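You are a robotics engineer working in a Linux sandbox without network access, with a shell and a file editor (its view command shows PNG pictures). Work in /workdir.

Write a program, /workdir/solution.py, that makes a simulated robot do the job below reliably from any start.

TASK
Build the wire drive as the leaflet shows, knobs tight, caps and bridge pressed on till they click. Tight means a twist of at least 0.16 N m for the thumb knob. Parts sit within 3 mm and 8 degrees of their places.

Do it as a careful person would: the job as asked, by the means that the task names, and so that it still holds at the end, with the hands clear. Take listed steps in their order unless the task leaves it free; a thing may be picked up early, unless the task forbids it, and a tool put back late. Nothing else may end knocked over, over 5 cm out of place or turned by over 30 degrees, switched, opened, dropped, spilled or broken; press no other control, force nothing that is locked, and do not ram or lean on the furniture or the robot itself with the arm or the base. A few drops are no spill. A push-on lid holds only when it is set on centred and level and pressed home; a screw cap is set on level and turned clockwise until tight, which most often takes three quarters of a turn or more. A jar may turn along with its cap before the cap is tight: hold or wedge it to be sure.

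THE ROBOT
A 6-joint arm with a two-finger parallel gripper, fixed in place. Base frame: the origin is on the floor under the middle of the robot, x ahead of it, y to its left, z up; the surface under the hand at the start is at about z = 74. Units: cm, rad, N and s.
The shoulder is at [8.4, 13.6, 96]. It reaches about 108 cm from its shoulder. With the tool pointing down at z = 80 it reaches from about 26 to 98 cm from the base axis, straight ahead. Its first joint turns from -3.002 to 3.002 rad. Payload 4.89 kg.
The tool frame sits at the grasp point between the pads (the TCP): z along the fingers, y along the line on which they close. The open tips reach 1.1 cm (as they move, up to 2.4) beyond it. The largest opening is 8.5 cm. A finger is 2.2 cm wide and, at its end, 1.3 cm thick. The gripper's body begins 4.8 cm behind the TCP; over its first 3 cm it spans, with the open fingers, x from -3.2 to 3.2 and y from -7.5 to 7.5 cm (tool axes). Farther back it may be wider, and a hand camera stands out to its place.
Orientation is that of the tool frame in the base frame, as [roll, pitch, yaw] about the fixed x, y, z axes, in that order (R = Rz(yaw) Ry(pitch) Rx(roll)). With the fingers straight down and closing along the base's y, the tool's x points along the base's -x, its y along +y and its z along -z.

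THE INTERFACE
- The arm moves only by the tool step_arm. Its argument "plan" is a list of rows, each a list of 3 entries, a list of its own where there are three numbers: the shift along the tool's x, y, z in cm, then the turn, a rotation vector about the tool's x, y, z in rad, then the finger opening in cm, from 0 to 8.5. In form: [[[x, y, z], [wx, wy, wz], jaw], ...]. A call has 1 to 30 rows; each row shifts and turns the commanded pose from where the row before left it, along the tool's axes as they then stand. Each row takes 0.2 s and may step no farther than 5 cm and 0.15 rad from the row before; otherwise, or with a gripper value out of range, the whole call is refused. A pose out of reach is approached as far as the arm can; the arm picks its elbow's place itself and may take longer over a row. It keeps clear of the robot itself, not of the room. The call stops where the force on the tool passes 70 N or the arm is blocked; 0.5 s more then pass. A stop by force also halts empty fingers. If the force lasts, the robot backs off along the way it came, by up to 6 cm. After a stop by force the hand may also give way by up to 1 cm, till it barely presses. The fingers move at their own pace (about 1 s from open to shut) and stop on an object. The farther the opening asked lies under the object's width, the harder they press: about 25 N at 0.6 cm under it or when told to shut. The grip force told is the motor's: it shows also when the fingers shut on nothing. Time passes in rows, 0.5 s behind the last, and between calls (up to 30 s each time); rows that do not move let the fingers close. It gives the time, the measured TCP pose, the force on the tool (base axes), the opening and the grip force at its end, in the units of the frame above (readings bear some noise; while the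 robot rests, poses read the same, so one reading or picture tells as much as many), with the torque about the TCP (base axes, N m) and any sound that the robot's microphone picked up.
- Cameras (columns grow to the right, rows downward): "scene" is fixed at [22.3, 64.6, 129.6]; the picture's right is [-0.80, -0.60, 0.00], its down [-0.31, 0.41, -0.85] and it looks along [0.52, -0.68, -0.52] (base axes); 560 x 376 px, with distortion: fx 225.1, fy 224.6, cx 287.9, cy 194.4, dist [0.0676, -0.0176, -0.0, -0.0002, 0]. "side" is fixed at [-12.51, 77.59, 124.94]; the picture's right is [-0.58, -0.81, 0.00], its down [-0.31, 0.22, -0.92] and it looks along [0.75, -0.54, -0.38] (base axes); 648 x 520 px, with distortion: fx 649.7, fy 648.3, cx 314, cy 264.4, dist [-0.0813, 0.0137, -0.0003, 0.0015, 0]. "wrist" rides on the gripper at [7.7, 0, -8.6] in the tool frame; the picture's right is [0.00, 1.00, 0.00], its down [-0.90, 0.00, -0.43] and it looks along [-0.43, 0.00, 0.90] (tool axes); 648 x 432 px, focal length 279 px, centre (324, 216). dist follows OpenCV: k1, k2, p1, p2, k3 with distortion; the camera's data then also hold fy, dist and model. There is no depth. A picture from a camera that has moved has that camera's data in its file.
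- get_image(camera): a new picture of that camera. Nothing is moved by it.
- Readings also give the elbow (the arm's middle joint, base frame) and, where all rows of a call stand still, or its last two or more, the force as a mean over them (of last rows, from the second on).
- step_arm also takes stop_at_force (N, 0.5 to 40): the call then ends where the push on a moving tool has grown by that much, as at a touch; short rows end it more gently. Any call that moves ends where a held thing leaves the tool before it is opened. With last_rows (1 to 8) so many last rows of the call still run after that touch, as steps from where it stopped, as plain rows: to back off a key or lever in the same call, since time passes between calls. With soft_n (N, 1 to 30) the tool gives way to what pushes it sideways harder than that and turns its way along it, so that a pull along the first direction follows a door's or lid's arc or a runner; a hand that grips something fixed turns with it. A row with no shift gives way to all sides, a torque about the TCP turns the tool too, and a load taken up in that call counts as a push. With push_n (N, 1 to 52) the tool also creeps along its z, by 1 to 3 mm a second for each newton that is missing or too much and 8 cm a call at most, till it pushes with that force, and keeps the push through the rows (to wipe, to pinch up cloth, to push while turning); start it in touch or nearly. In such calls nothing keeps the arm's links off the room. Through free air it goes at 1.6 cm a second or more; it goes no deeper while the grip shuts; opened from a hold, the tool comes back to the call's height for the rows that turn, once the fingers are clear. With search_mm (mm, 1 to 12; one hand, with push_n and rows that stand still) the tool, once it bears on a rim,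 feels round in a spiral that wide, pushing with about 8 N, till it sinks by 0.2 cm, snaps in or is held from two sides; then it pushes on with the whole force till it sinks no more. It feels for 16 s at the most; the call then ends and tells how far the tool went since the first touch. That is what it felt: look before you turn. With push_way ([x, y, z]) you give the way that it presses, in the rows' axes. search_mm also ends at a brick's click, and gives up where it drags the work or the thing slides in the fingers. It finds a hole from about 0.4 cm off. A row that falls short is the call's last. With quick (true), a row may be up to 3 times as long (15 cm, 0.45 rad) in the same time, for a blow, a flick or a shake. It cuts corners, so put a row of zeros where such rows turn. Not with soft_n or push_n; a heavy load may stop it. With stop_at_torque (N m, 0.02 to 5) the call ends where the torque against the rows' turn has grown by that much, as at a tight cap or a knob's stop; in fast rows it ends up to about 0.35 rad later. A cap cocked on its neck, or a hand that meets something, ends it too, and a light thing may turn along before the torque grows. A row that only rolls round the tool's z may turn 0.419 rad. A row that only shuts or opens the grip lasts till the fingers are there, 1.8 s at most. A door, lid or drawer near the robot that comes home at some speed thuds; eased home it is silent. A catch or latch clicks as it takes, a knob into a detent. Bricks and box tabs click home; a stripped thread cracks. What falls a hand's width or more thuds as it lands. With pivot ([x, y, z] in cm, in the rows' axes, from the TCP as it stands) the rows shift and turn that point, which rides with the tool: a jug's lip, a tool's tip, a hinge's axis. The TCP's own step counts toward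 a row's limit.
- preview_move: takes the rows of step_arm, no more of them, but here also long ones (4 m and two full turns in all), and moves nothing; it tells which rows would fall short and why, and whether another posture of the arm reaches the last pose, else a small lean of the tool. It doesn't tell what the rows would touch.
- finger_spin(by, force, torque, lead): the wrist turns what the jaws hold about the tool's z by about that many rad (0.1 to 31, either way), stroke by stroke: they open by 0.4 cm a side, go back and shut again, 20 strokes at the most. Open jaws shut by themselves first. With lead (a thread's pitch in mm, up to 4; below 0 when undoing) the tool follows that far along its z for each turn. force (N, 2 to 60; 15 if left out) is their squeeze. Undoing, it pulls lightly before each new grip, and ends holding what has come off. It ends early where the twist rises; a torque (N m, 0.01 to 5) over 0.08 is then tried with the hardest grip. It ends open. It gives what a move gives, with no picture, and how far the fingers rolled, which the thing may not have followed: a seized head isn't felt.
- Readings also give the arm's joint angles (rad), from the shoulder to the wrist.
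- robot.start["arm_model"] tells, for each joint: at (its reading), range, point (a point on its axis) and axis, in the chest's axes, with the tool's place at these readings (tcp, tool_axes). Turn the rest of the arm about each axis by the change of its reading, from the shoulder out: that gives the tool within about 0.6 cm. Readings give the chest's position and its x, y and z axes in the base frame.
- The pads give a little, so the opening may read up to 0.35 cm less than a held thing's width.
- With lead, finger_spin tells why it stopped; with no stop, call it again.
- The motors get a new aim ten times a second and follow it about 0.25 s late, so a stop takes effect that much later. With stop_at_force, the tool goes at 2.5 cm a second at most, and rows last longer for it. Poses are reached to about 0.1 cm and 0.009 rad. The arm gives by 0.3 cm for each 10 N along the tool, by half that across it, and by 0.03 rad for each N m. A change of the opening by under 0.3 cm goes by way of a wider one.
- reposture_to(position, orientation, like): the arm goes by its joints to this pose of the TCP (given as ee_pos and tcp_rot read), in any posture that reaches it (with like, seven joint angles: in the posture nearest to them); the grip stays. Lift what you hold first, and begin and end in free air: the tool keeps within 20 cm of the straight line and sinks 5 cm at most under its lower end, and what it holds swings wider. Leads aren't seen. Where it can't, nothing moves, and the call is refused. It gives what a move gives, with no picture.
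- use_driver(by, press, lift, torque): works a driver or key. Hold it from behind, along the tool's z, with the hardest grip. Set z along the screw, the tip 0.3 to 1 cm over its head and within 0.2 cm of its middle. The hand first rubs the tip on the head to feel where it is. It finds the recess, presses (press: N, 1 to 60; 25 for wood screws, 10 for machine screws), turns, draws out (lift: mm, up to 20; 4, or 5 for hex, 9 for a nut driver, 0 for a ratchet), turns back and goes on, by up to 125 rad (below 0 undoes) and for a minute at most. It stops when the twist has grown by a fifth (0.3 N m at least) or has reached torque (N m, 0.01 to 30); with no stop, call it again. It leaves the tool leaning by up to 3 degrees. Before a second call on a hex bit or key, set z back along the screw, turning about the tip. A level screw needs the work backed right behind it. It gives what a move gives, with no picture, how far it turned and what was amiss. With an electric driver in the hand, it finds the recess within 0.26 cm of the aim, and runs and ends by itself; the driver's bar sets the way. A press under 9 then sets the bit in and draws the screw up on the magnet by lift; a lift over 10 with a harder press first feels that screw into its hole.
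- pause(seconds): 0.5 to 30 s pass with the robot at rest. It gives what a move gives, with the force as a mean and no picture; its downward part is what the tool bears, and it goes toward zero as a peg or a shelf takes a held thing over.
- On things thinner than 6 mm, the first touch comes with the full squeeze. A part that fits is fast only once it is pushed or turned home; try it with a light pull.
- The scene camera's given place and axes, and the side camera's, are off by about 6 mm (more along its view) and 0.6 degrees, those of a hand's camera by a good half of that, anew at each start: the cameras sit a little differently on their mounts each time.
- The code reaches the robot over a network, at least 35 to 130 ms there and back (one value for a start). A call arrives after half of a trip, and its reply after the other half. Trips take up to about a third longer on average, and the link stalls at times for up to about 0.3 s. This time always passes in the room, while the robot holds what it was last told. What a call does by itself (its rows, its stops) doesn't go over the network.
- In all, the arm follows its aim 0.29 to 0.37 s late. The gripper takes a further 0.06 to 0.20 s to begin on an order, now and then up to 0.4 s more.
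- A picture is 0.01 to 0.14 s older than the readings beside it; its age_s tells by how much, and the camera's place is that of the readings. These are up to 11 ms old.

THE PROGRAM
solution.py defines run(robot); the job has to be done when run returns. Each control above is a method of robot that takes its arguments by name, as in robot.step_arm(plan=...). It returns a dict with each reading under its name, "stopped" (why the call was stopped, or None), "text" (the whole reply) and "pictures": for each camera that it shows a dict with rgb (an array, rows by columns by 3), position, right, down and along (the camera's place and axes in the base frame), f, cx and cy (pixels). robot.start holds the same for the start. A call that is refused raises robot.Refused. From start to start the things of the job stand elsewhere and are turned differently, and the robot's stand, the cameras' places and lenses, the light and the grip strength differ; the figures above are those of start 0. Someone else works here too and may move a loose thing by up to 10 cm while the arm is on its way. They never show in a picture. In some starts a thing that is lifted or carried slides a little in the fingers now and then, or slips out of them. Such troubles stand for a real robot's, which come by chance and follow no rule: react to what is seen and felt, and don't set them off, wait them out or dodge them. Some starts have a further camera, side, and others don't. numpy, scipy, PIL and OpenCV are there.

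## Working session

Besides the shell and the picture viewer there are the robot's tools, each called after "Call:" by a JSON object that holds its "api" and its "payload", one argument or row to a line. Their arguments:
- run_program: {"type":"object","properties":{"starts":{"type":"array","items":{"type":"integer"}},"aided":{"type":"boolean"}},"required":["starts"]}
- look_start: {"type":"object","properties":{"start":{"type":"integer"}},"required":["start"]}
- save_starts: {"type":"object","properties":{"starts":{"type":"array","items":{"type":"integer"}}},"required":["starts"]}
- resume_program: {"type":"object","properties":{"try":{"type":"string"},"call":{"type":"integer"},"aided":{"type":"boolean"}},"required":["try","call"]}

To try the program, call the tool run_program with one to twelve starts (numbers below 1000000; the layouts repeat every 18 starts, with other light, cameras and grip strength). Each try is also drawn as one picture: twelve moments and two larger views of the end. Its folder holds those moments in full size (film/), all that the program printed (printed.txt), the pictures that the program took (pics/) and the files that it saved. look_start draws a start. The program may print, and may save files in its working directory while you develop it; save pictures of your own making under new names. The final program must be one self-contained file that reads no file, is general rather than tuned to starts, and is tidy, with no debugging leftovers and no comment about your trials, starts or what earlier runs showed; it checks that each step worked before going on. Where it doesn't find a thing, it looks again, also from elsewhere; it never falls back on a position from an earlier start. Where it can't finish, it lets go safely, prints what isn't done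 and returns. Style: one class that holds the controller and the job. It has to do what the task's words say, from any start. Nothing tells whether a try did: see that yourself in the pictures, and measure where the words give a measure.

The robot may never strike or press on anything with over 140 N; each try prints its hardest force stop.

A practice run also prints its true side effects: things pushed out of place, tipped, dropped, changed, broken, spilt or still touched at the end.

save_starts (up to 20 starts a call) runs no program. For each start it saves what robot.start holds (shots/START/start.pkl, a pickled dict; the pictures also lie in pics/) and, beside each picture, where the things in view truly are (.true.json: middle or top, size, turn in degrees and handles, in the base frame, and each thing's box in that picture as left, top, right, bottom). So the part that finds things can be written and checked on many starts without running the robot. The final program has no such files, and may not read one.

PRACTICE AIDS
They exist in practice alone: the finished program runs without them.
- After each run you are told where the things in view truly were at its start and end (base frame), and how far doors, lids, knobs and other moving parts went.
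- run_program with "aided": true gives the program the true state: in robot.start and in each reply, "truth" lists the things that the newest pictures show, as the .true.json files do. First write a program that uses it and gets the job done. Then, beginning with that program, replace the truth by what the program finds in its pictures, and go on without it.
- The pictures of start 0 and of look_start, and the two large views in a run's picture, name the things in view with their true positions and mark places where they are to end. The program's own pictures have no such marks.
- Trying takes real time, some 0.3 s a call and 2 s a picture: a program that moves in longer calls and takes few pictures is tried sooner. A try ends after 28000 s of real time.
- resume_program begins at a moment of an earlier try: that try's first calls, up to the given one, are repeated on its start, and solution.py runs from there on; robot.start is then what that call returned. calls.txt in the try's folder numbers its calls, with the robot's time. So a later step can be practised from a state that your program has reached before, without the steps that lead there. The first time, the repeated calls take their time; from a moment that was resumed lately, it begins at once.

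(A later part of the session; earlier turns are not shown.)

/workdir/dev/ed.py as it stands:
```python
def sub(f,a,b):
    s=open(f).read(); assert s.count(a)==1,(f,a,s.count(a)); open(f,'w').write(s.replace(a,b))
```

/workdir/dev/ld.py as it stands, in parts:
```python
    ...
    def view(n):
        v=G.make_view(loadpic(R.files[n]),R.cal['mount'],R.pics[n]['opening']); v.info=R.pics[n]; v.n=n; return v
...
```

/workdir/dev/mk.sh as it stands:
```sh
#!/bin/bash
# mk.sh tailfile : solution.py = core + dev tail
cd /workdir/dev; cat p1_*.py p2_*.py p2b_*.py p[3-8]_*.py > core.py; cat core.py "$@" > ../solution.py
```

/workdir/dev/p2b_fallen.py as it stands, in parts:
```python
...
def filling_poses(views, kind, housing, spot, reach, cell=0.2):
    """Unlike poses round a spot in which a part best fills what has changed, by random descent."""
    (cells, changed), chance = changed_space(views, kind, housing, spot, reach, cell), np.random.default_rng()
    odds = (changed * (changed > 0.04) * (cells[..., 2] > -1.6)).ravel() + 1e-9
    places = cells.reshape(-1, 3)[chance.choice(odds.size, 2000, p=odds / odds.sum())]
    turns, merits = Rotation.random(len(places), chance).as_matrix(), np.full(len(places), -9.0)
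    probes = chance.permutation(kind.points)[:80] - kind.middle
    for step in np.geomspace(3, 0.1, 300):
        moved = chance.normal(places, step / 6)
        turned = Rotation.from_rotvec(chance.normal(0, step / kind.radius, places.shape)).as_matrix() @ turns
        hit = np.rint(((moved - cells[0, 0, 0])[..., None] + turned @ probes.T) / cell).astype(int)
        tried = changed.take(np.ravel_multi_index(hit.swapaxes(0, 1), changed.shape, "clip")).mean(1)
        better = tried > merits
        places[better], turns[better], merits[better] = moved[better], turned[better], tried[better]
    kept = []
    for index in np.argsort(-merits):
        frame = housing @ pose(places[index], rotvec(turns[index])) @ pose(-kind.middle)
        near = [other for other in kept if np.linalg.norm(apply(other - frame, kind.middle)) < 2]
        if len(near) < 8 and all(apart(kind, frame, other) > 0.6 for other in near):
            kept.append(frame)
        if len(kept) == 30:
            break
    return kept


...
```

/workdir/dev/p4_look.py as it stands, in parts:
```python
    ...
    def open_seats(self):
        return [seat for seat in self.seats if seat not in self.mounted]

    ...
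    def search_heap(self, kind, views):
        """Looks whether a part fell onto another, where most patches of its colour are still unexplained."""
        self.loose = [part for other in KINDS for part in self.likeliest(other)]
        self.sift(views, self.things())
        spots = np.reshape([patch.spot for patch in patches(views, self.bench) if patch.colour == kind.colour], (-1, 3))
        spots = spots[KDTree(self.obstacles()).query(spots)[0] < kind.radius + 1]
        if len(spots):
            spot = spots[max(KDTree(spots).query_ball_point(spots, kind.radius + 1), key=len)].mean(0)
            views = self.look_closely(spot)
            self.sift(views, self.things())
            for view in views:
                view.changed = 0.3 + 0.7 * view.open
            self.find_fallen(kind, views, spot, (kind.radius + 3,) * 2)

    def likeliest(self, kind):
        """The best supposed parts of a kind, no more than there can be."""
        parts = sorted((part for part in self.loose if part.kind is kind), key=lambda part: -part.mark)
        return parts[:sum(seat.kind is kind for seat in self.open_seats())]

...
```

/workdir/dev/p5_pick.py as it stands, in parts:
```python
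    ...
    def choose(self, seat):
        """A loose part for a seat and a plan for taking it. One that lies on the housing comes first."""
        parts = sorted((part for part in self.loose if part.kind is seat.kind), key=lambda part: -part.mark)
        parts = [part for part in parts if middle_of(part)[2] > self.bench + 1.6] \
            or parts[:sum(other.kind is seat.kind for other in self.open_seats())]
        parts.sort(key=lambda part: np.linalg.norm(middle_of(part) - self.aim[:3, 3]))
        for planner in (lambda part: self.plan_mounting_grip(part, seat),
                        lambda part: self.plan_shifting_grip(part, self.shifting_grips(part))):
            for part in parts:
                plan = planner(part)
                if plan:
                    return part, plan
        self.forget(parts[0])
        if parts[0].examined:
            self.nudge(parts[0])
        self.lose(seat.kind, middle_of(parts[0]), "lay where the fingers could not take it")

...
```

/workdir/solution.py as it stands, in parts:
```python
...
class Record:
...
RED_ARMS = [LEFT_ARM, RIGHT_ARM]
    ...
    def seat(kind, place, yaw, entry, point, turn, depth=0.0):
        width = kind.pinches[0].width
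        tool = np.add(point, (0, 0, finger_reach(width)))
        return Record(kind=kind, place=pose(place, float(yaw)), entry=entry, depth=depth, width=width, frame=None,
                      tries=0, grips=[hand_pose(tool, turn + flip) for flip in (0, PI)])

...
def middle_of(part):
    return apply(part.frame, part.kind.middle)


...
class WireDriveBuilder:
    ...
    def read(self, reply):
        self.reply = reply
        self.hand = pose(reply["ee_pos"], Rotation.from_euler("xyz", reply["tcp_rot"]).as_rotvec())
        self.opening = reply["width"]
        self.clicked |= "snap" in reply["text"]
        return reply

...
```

```bash
cd /workdir/dev; python - <<'E'
from ed import sub
sub('p4_look.py','view.changed = 0.3 + 0.7 * view.open','view.changed = 0.7 + 0.3 * view.open')
sub('p2b_fallen.py','''    probes = chance.permutation(kind.points)[:80] - kind.middle
''','''    steel_pin = (kind.owner == 1) & (kind in RED_ARMS)
    probes = chance.permutation(kind.points[~steel_pin])[:80] - kind.middle
''')
sub('p5_pick.py','''        parts = sorted((part for part in self.loose if part.kind is seat.kind), key=lambda part: -part.mark)
        parts = [part for part in parts if middle_of(part)[2] > self.bench + 1.6] \\
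            or parts[:sum(other.kind is seat.kind for other in self.open_seats())]
''','''        parts = [part for part in self.loose if part.kind is seat.kind and middle_of(part)[2] > self.bench + 1.6] \\
            or self.likeliest(seat.kind)
''')
sub('p5_pick.py','One that lies on the housing comes first.','One that lies on top of something comes first.')
E
bash mk.sh tail_log.py; python -c "import ast;ast.parse(open('../solution.py').read())"
```

```text
(no output)
```

Call:
{"api": "run_program", "payload": {
  "starts": [134,135,136,137,138,139,140,141]
}}

```text
start 134: the program ran to its end; ended at 1493 s after 568 calls; force stops 0; side effects: none; picture: runs/031_start134/film.png
truly, at the start (base frame, cm): inlet guide middle [71.6, 38.3, 75.3], turned 100.0 degrees; middle guide middle [70.6, -38.6, 75.3], turned 31.0 degrees; outlet guide middle [53.9, -19.2, 75.3], turned -67.0 degrees; drive roll middle [78.4, 15.5, 74.6], turned 141.0 degrees; left red arm middle [70.8, 47.4, 75.7], turned -162.0 degrees; pressure roll middle [49.3, 24.8, 74.6], turned 105.0 degrees; tensioner middle [80.0, 59.3, 74.9], turned 62.0 degrees; drive roll middle [60.9, -8.7, 74.6], turned 51.0 degrees; right red arm middle [76.8, -22.2, 75.7], turned -104.0 degrees; pressure roll middle [75.5, -8.2, 74.6], turned -150.0 degrees; tensioner middle [69.7, -22.6, 74.9], turned -164.0 degrees; thumb knob middle [50.8, 46.7, 75.0], turned -36.0 degrees; yellow cap middle [60.1, 21.9, 74.6], turned 171.0 degrees; thumb knob middle [90.8, -15.3, 75.0], turned 175.0 degrees; green bridge middle [54.5, 3.4, 74.8], turned -124.0 degrees
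truly, at the end (base frame, cm): inlet guide middle [66.7, 19.9, 78.3], turned -90.0 degrees; middle guide middle [66.7, 10.0, 78.3], turned 90.0 degrees; outlet guide middle [66.7, 0.1, 78.3], turned 90.0 degrees; drive roll middle [64.7, 14.5, 78.6], turned 150.0 degrees; left red arm middle [69.2, 15.0, 78.7], turned -90.0 degrees; pressure roll middle [68.8, 14.5, 78.6], turned 98.0 degrees; tensioner middle [69.3, 1.4, 79.6], turned -90.0 degrees; drive roll middle [64.7, 5.5, 78.6], turned 30.0 degrees; right red arm middle [69.2, 5.0, 78.7], turned -90.0 degrees; pressure roll middle [68.7, 5.5, 78.6], turned 153.0 degrees; tensioner middle [69.3, 18.6, 79.6], turned -90.0 degrees; thumb knob middle [64.6, 14.5, 80.2], turned 150.0 degrees; yellow cap middle [68.8, 14.5, 79.9], turned 125.0 degrees; thumb knob middle [64.7, 5.5, 80.2], turned 81.0 degrees; yellow cap middle [68.7, 5.5, 79.9], turned -114.0 degrees; green bridge middle [69.5, 10.0, 79.7], turned -90.0 degrees
the outlet guide slipped out of the fingers
the left red arm slipped out of the fingers
The wire drive is built.

start 135: the program ran to its end; ended at 1328 s after 506 calls; force stops 0; side effects: none; picture: runs/031_start135/film.png
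truly, at the start (base frame, cm): inlet guide middle [74.8, 39.6, 75.3], turned 59.0 degrees; middle guide middle [78.5, -5.2, 75.3], turned -155.0 degrees; outlet guide middle [56.2, 9.8, 75.3], turned -165.0 degrees; drive roll middle [80.6, 6.5, 74.6], turned 179.0 degrees; left red arm middle [80.6, 58.5, 75.7], turned 37.0 degrees; pressure roll middle [80.9, 28.1, 74.6], turned -90.0 degrees; tensioner middle [55.7, 55.0, 74.9], turned -120.0 degrees; drive roll middle [89.0, -19.4, 74.6], turned 109.0 degrees; right red arm middle [59.7, -9.3, 75.7], turned 133.0 degrees; pressure roll middle [69.0, -19.5, 74.6], turned 9.0 degrees; tensioner middle [51.7, -31.1, 74.9], turned -133.0 degrees; thumb knob middle [65.0, 41.8, 75.0], turned -21.0 degrees; yellow cap middle [54.6, 35.5, 74.6], turned -6.0 degrees; thumb knob middle [67.5, -28.3, 75.0], turned 134.0 degrees; yellow cap middle [75.3, 1.5, 74.6], turned 177.0 degrees; green bridge middle [74.5, 20.4, 74.8], turned -61.0 degrees
truly, at the end (base frame, cm): inlet guide middle [66.7, 24.9, 78.3], turned -90.0 degrees; middle guide middle [66.7, 15.0, 78.3], turned -90.0 degrees; outlet guide middle [66.7, 5.1, 78.3], turned 90.0 degrees; drive roll middle [64.6, 19.5, 78.6], turned 150.0 degrees; left red arm middle [69.3, 20.0, 78.7], turned -91.0 degrees; pressure roll middle [68.8, 19.5, 78.6], turned -100.0 degrees; tensioner middle [69.3, 23.5, 79.6], turned -91.0 degrees; drive roll middle [64.6, 10.5, 78.6], turned 90.0 degrees; right red arm middle [69.2, 10.0, 78.7], turned -91.0 degrees; pressure roll middle [68.7, 10.5, 78.6], turned -40.0 degrees; tensioner middle [69.3, 6.4, 79.6], turned -91.0 degrees; thumb knob middle [64.7, 19.5, 80.2], turned 171.0 degrees; yellow cap middle [68.8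, 19.5, 79.9], turned -26.0 degrees; thumb knob middle [64.7, 10.5, 80.2], turned 23.0 degrees; yellow cap middle [68.7, 10.5, 79.9], turned -143.0 degrees; green bridge middle [69.5, 15.0, 79.7], turned -90.0 degrees
The wire drive is built.

start 136: the program ran to its end; ended at 1573 s after 556 calls; force stops 0; side effects: none; picture: runs/031_start136/film.png
truly, at the start (base frame, cm): inlet guide middle [57.9, 59.4, 75.3], turned -3.0 degrees; middle guide middle [54.7, 4.5, 75.3], turned 74.0 degrees; outlet guide middle [62.3, -38.3, 75.3], turned -169.0 degrees; drive roll middle [70.4, 12.4, 74.6], turned 107.0 degrees; left red arm middle [88.5, 48.1, 75.7], turned 77.0 degrees; pressure roll middle [45.5, 11.9, 74.6], turned 141.0 degrees; tensioner middle [58.0, 45.2, 74.9], turned 45.0 degrees; drive roll middle [71.5, 24.2, 74.6], turned 105.0 degrees; right red arm middle [77.4, -14.9, 75.7], turned 160.0 degrees; pressure roll middle [58.0, -11.6, 74.6], turned 150.0 degrees; tensioner middle [49.0, -26.0, 74.9], turned -179.0 degrees; thumb knob middle [73.6, 32.0, 75.0], turned -141.0 degrees; yellow cap middle [55.6, 55.5, 74.6], turned -128.0 degrees; thumb knob middle [45.7, -15.1, 75.0], turned 43.0 degrees; yellow cap middle [64.2, -26.2, 74.6], turned -102.0 degrees; green bridge middle [69.0, 35.7, 74.8], turned 102.0 degrees
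truly, at the end (base frame, cm): inlet guide middle [61.7, 19.9, 78.3], turned -90.0 degrees; middle guide middle [61.7, 10.0, 78.3], turned 90.0 degrees; outlet guide middle [61.7, 0.1, 78.3], turned 90.0 degrees; drive roll middle [59.7, 5.5, 78.6], turned 30.0 degrees; left red arm middle [64.2, 15.0, 78.7], turned -90.0 degrees; pressure roll middle [63.7, 14.5, 78.6], turned 152.0 degrees; tensioner middle [64.3, 18.6, 79.6], turned -90.0 degrees; drive roll middle [59.7, 14.5, 78.6], turned 150.0 degrees; right red arm middle [64.2, 5.0, 78.7], turned -90.0 degrees; pressure roll middle [63.8, 5.5, 78.6], turned 100.0 degrees; tensioner middle [64.3, 1.3, 79.6], turned -90.0 degrees; thumb knob middle [59.6, 14.5, 80.2], turned 65.0 degrees; yellow cap middle [63.8, 14.5, 79.9], turned -168.0 degrees; thumb knob middle [59.6, 5.5, 80.2], turned -61.0 degrees; yellow cap middle [63.8, 5.5, 79.9], turned -142.0 degrees; green bridge middle [64.5, 10.0, 79.7], turned 90.0 degrees
The wire drive is built.

start 137: the program ran to its end; ended at 1832 s after 656 calls; force stops 0; side effects: none; picture: runs/031_start137/film.png
truly, at the start (base frame, cm): inlet guide middle [82.2, 35.0, 75.3], turned 88.0 degrees; middle guide middle [74.1, -6.9, 75.3], turned 113.0 degrees; outlet guide middle [76.2, -24.3, 75.3], turned 116.0 degrees; drive roll middle [65.8, 43.5, 74.6], turned -171.0 degrees; left red arm middle [45.5, 24.7, 75.7], turned 150.0 degrees; pressure roll middle [71.6, 44.5, 74.6], turned 88.0 degrees; tensioner middle [54.1, 37.6, 74.9], turned 120.0 degrees; drive roll middle [74.8, 21.0, 74.6], turned -27.0 degrees; right red arm middle [48.9, 2.3, 75.7], turned -51.0 degrees; pressure roll middle [85.3, -25.0, 74.6],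 turned 78.0 degrees; tensioner middle [60.4, -19.8, 74.9], turned 106.0 degrees; thumb knob middle [74.0, 71.0, 75.0], turned 89.0 degrees; yellow cap middle [70.6, 55.0, 74.6], turned 103.0 degrees; thumb knob middle [82.2, -2.1, 75.0], turned 25.0 degrees; yellow cap middle [80.8, 4.8, 74.6], turned 56.0 degrees; green bridge middle [53.9, 46.9, 74.8], turned 165.0 degrees
truly, at the end (base frame, cm): inlet guide middle [66.7, 24.9, 78.3], turned -90.0 degrees; middle guide middle [66.7, 15.0, 78.3], turned 90.0 degrees; outlet guide middle [66.7, 5.1, 78.3], turned 90.0 degrees; drive roll middle [64.7, 19.5, 78.6], turned 92.0 degrees; left red arm middle [69.2, 20.0, 78.7], turned -90.0 degrees; pressure roll middle [68.8, 19.5, 78.6], turned 65.0 degrees; tensioner middle [69.3, 6.5, 79.6], turned -89.0 degrees; drive roll middle [64.7, 10.5, 78.6], turned -88.0 degrees; right red arm middle [69.3, 10.0, 78.7], turned -89.0 degrees; pressure roll middle [68.8, 10.5, 78.6], turned 27.0 degrees; tensioner middle [69.3, 23.6, 79.6], turned -90.0 degrees; thumb knob middle [64.7, 10.5, 80.2], turned -115.0 degrees; yellow cap middle [68.8, 10.5, 79.9], turned -7.0 degrees; thumb knob middle [64.7, 19.5, 80.2], turned -54.0 degrees; yellow cap middle [68.7, 19.5, 79.9], turned 66.0 degrees; green bridge middle [69.5, 15.0, 79.7], turned 90.0 degrees
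the thumb knob was not between the fingers
the thumb knob slipped out of the fingers
the tensioner slipped out of the fingers
The wire drive is built.

start 138: the program ran to its end; ended at 1298 s after 486 calls; force stops 0; side effects: none; picture: runs/031_start138/film.png
truly, at the start (base frame, cm): inlet guide middle [92.2, 27.9, 75.3], turned 78.0 degrees; middle guide middle [85.3, -29.8, 75.3], turned 107.0 degrees; outlet guide middle [74.8, -11.6, 75.3], turned -117.0 degrees; drive roll middle [68.0, 18.0, 74.6], turned 17.0 degrees; left red arm middle [61.3, 21.7, 75.7], turned -86.0 degrees; pressure roll middle [94.4, 57.1, 74.6], turned 5.0 degrees; tensioner middle [58.6, 53.7, 74.9], turned -136.0 degrees; drive roll middle [64.5, -15.2, 74.6], turned 81.0 degrees; right red arm middle [89.2, 3.2, 75.7], turned 117.0 degrees; pressure roll middle [65.9, -25.9, 74.6], turned 59.0 degrees; tensioner middle [75.7, -27.9, 74.9], turned -40.0 degrees; thumb knob middle [85.5, 26.8, 75.0], turned -179.0 degrees; yellow cap middle [94.1, 43.6, 74.6], turned 108.0 degrees; thumb knob middle [87.6, -17.8, 75.0], turned -180.0 degrees; yellow cap middle [86.3, -8.6, 74.6], turned -12.0 degrees; green bridge middle [84.3, 42.7, 74.8], turned -73.0 degrees
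truly, at the end (base frame, cm): inlet guide middle [76.7, 24.9, 78.3], turned -90.0 degrees; middle guide middle [76.7, 15.0, 78.3], turned 90.0 degrees; outlet guide middle [76.7, 5.1, 78.3], turned 90.0 degrees; drive roll middle [74.6, 19.5, 78.6], turned 89.0 degrees; left red arm middle [79.1, 20.0, 78.7], turned -89.0 degrees; pressure roll middle [78.8, 10.4, 78.6], turned -28.0 degrees; tensioner middle [79.3, 23.6, 79.6], turned -90.0 degrees; drive roll middle [74.6, 10.5, 78.6], turned 92.0 degrees; right red arm middle [79.2, 10.0, 78.7], turned -89.0 degrees; pressure roll middle [78.7, 19.5, 78.6], turned 95.0 degrees; tensioner middle [79.3, 6.4, 79.6], turned -90.0 degrees; thumb knob middle [74.7, 19.5, 80.2], turned 146.0 degrees; yellow cap middle [78.8, 10.5, 79.9], turned 158.0 degrees; thumb knob middle [74.7, 10.5, 80.2], turned 54.0 degrees; yellow cap middle [78.7, 19.5, 79.9], turned 8.0 degrees; green bridge middle [79.5, 15.0, 79.7], turned -90.0 degrees
The wire drive is built.

start 139: the program ran to its end; ended at 1310 s after 520 calls; force stops 0; side effects: none; picture: runs/031_start139/film.png
truly, at the start (base frame, cm): inlet guide middle [45.3, 28.0, 75.3], turned 65.0 degrees; middle guide middle [57.0, 5.1, 75.3], turned 51.0 degrees; outlet guide middle [45.4, 1.4, 75.3], turned 118.0 degrees; drive roll middle [72.3, 34.8, 74.6], turned -111.0 degrees; left red arm middle [63.2, 50.3, 75.7], turned -39.0 degrees; pressure roll middle [67.2, 60.3, 74.6], turned -143.0 degrees; tensioner middle [66.8, 73.4, 74.9], turned 98.0 degrees; drive roll middle [66.0, -20.8, 74.6], turned 74.0 degrees; right red arm middle [90.8, 6.1, 75.7], turned 16.0 degrees; pressure roll middle [78.5, -15.4, 74.6], turned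 -25.0 degrees; tensioner middle [45.6, -15.5, 74.9], turned 160.0 degrees; thumb knob middle [77.6, 60.3, 75.0], turned -11.0 degrees; yellow cap middle [55.0, 40.0, 74.6], turned 97.0 degrees; thumb knob middle [51.0, 11.3, 75.0], turned 89.0 degrees; yellow cap middle [60.9, -2.0, 74.6], turned -131.0 degrees; green bridge middle [48.4, 55.2, 74.8], turned 54.0 degrees
truly, at the end (base frame, cm): inlet guide middle [61.7, 34.9, 78.3], turned -90.0 degrees; middle guide middle [61.7, 25.0, 78.3], turned 90.0 degrees; outlet guide middle [61.7, 15.1, 78.3], turned 90.0 degrees; drive roll middle [59.7, 29.5, 78.6], turned -149.0 degrees; left red arm middle [64.3, 30.0, 78.7], turned -91.0 degrees; pressure roll middle [63.8, 29.5, 78.6], turned -173.0 degrees; tensioner middle [64.3, 16.4, 79.6], turned -90.0 degrees; drive roll middle [59.6, 20.5, 78.6], turned 91.0 degrees; right red arm middle [64.1, 20.0, 78.7], turned -91.0 degrees; pressure roll middle [63.7, 20.5, 78.6], turned 11.0 degrees; tensioner middle [64.3, 33.6, 79.6], turned -90.0 degrees; thumb knob middle [59.7, 20.5, 80.2], turned -16.0 degrees; yellow cap middle [63.8, 29.5, 79.9], turned 67.0 degrees; thumb knob middle [59.7, 29.5, 80.2], turned -49.0 degrees; yellow cap middle [63.7, 20.5, 79.9], turned 168.0 degrees; green bridge middle [64.5, 25.0, 79.7], turned -90.0 degrees
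the pressure roll slipped out of the fingers
The wire drive is built.

start 140: the program ran to its end; ended at 1218 s after 452 calls; force stops 0; side effects: none; picture: runs/031_start140/film.png
truly, at the start (base frame, cm): inlet guide middle [59.5, 42.2, 75.3], turned 99.0 degrees; middle guide middle [76.1, -16.8, 75.3], turned 29.0 degrees; outlet guide middle [54.5, -34.5, 75.3], turned 23.0 degrees; drive roll middle [48.7, 51.2, 74.6], turned -139.0 degrees; left red arm middle [73.0, 25.0, 75.7], turned -171.0 degrees; pressure roll middle [53.1, 20.3, 74.6], turned -45.0 degrees; tensioner middle [66.4, 57.6, 74.9], turned -10.0 degrees; drive roll middle [46.2, -15.7, 74.6], turned -167.0 degrees; right red arm middle [55.3, -21.3, 75.7], turned 114.0 degrees; pressure roll middle [73.2, -30.7, 74.6], turned -110.0 degrees; tensioner middle [52.6, 5.1, 74.9], turned -12.0 degrees; thumb knob middle [42.9, 28.9, 75.0], turned -36.0 degrees; yellow cap middle [67.6, 33.3, 74.6], turned -37.0 degrees; thumb knob middle [62.8, -13.9, 75.0], turned 1.0 degrees; yellow cap middle [74.8, 6.2, 74.6], turned 141.0 degrees; green bridge middle [87.7, 45.7, 74.8], turned 64.0 degrees
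truly, at the end (base frame, cm): inlet guide middle [61.7, 24.9, 78.3], turned -90.0 degrees; middle guide middle [61.7, 15.0, 78.3], turned 90.0 degrees; outlet guide middle [61.7, 5.1, 78.3], turned 90.0 degrees; drive roll middle [59.6, 19.5, 78.6], turned 150.0 degrees; left red arm middle [64.3, 20.0, 78.7], turned -90.0 degrees; pressure roll middle [63.8, 19.5, 78.6], turned -106.0 degrees; tensioner middle [64.3, 6.4, 79.6], turned -90.0 degrees; drive roll middle [59.6, 10.5, 78.6], turned -149.0 degrees; right red arm middle [64.2, 10.0, 78.7], turned -90.0 degrees; pressure roll middle [63.8, 10.5, 78.6], turned -163.0 degrees; tensioner middle [64.3, 23.5, 79.6], turned -90.0 degrees; thumb knob middle [59.7, 19.5, 80.2], turned 159.0 degrees; yellow cap middle [63.8, 19.5, 79.9], turned -6.0 degrees; thumb knob middle [59.7, 10.5, 80.2], turned -115.0 degrees; yellow cap middle [63.8, 10.5, 79.9], turned 71.0 degrees; green bridge middle [64.5, 15.0, 79.7], turned -90.0 degrees
The wire drive is built.

start 141: the program ran to its end; ended at 1856 s after 688 calls; force stops 0; side effects: none; picture: runs/031_start141/film.png
truly, at the start (base frame, cm): inlet guide middle [84.7, 30.2, 75.3], turned -70.0 degrees; middle guide middle [78.4, 3.8, 75.3], turned -42.0 degrees; outlet guide middle [78.7, -13.9, 75.3], turned 11.0 degrees; drive roll middle [70.5, 58.1, 74.6], turned -79.0 degrees; left red arm middle [88.3, 41.7, 75.7], turned 107.0 degrees; pressure roll middle [79.7, 40.7, 74.6], turned -175.0 degrees; tensioner middle [59.7, 40.0, 74.9], turned 154.0 degrees; drive roll middle [86.4, -2.0, 74.6], turned -108.0 degrees; right red arm middle [51.9, 9.6, 75.7], turned -129.0 degrees; pressure roll middle [63.4, 15.9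, 74.6], turned 110.0 degrees; tensioner middle [67.1, -19.0, 74.9], turned -89.0 degrees; thumb knob middle [62.8, 65.7, 75.0], turned 142.0 degrees; yellow cap middle [67.4, 73.0, 74.6], turned -16.0 degrees; thumb knob middle [51.4, -4.9, 75.0], turned 22.0 degrees; yellow cap middle [78.9, 10.4, 74.6], turned 99.0 degrees; green bridge middle [81.0, 65.0, 74.8], turned 100.0 degrees
truly, at the end (base frame, cm): inlet guide middle [71.7, 34.9, 78.3], turned -90.0 degrees; middle guide middle [71.7, 25.0, 78.3], turned -90.0 degrees; outlet guide middle [71.7, 15.1, 78.3], turned 90.0 degrees; drive roll middle [69.6, 29.5, 78.6], turned -150.0 degrees; left red arm middle [74.2, 30.0, 78.7], turned -90.0 degrees; pressure roll middle [73.7, 29.6, 78.6], turned -93.0 degrees; tensioner middle [74.3, 33.7, 79.6], turned -90.0 degrees; drive roll middle [69.7, 20.5, 78.6], turned -90.0 degrees; right red arm middle [74.2, 20.0, 78.7], turned -90.0 degrees; pressure roll middle [73.8, 20.5, 78.6], turned 159.0 degrees; tensioner middle [74.3, 16.3, 79.6], turned -91.0 degrees; thumb knob middle [69.7, 20.5, 80.2], turned 15.0 degrees; yellow cap middle [73.8, 20.5, 79.9], turned 7.0 degrees; thumb knob middle [69.7, 29.5, 80.2], turned 13.0 degrees; yellow cap middle [73.7, 29.5, 79.9], turned 68.0 degrees; green bridge middle [74.5, 25.0, 79.7], turned 90.0 degrees
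the outlet guide slipped out of the fingers
the outlet guide slipped out of the fingers
the thumb knob slipped out of the fingers
no good hold was found on the thumb knob
the thumb knob slipped out of the fingers
The wire drive is built.
```

```bash
cd /workdir; ls; cp -r dev dev_bak_031; wc -l dev/p*.py solution.py; cat dev/ev.sh
```

```text
a.png
b.png
dev
dev_bak_013
dev_bak_021
dev_bak_024
dev_bak_029
log.txt
m0.png
m1.png
pics
runs
shots
solution.py
start0
   521 dev/p1_geom.py
   291 dev/p2_find.py
    99 dev/p2b_fallen.py
   159 dev/p3_motion.py
   258 dev/p4_look.py
   230 dev/p5_pick.py
   201 dev/p6_mount.py
     4 dev/p8_run.py
  1861 solution.py
  3624 total
#!/bin/bash
# ev.sh run : only the eventful lines
for d in /workdir/runs/$1*; do echo "== $d"; awk '
/^#/{h=$0;next}
/!!|search|study|twist [TN]|push_n|lower False|hold.*False|END|Traceback|Error|retake|mark=0.[0-5]|off=0.[2-9]|off=[1-9]|hold.*\] \[.* 0\.[2-9][0-9]*\] \[|force on the tool/{ if(h!=""){print h;h=""} print }' $d/log.txt | grep -v 'minmark' | sed -e 's/stopped in row [0-9]*: //; s/; the commanded pose.*//; s/step_arm //' | cut -c1-${2:-170}; done
```

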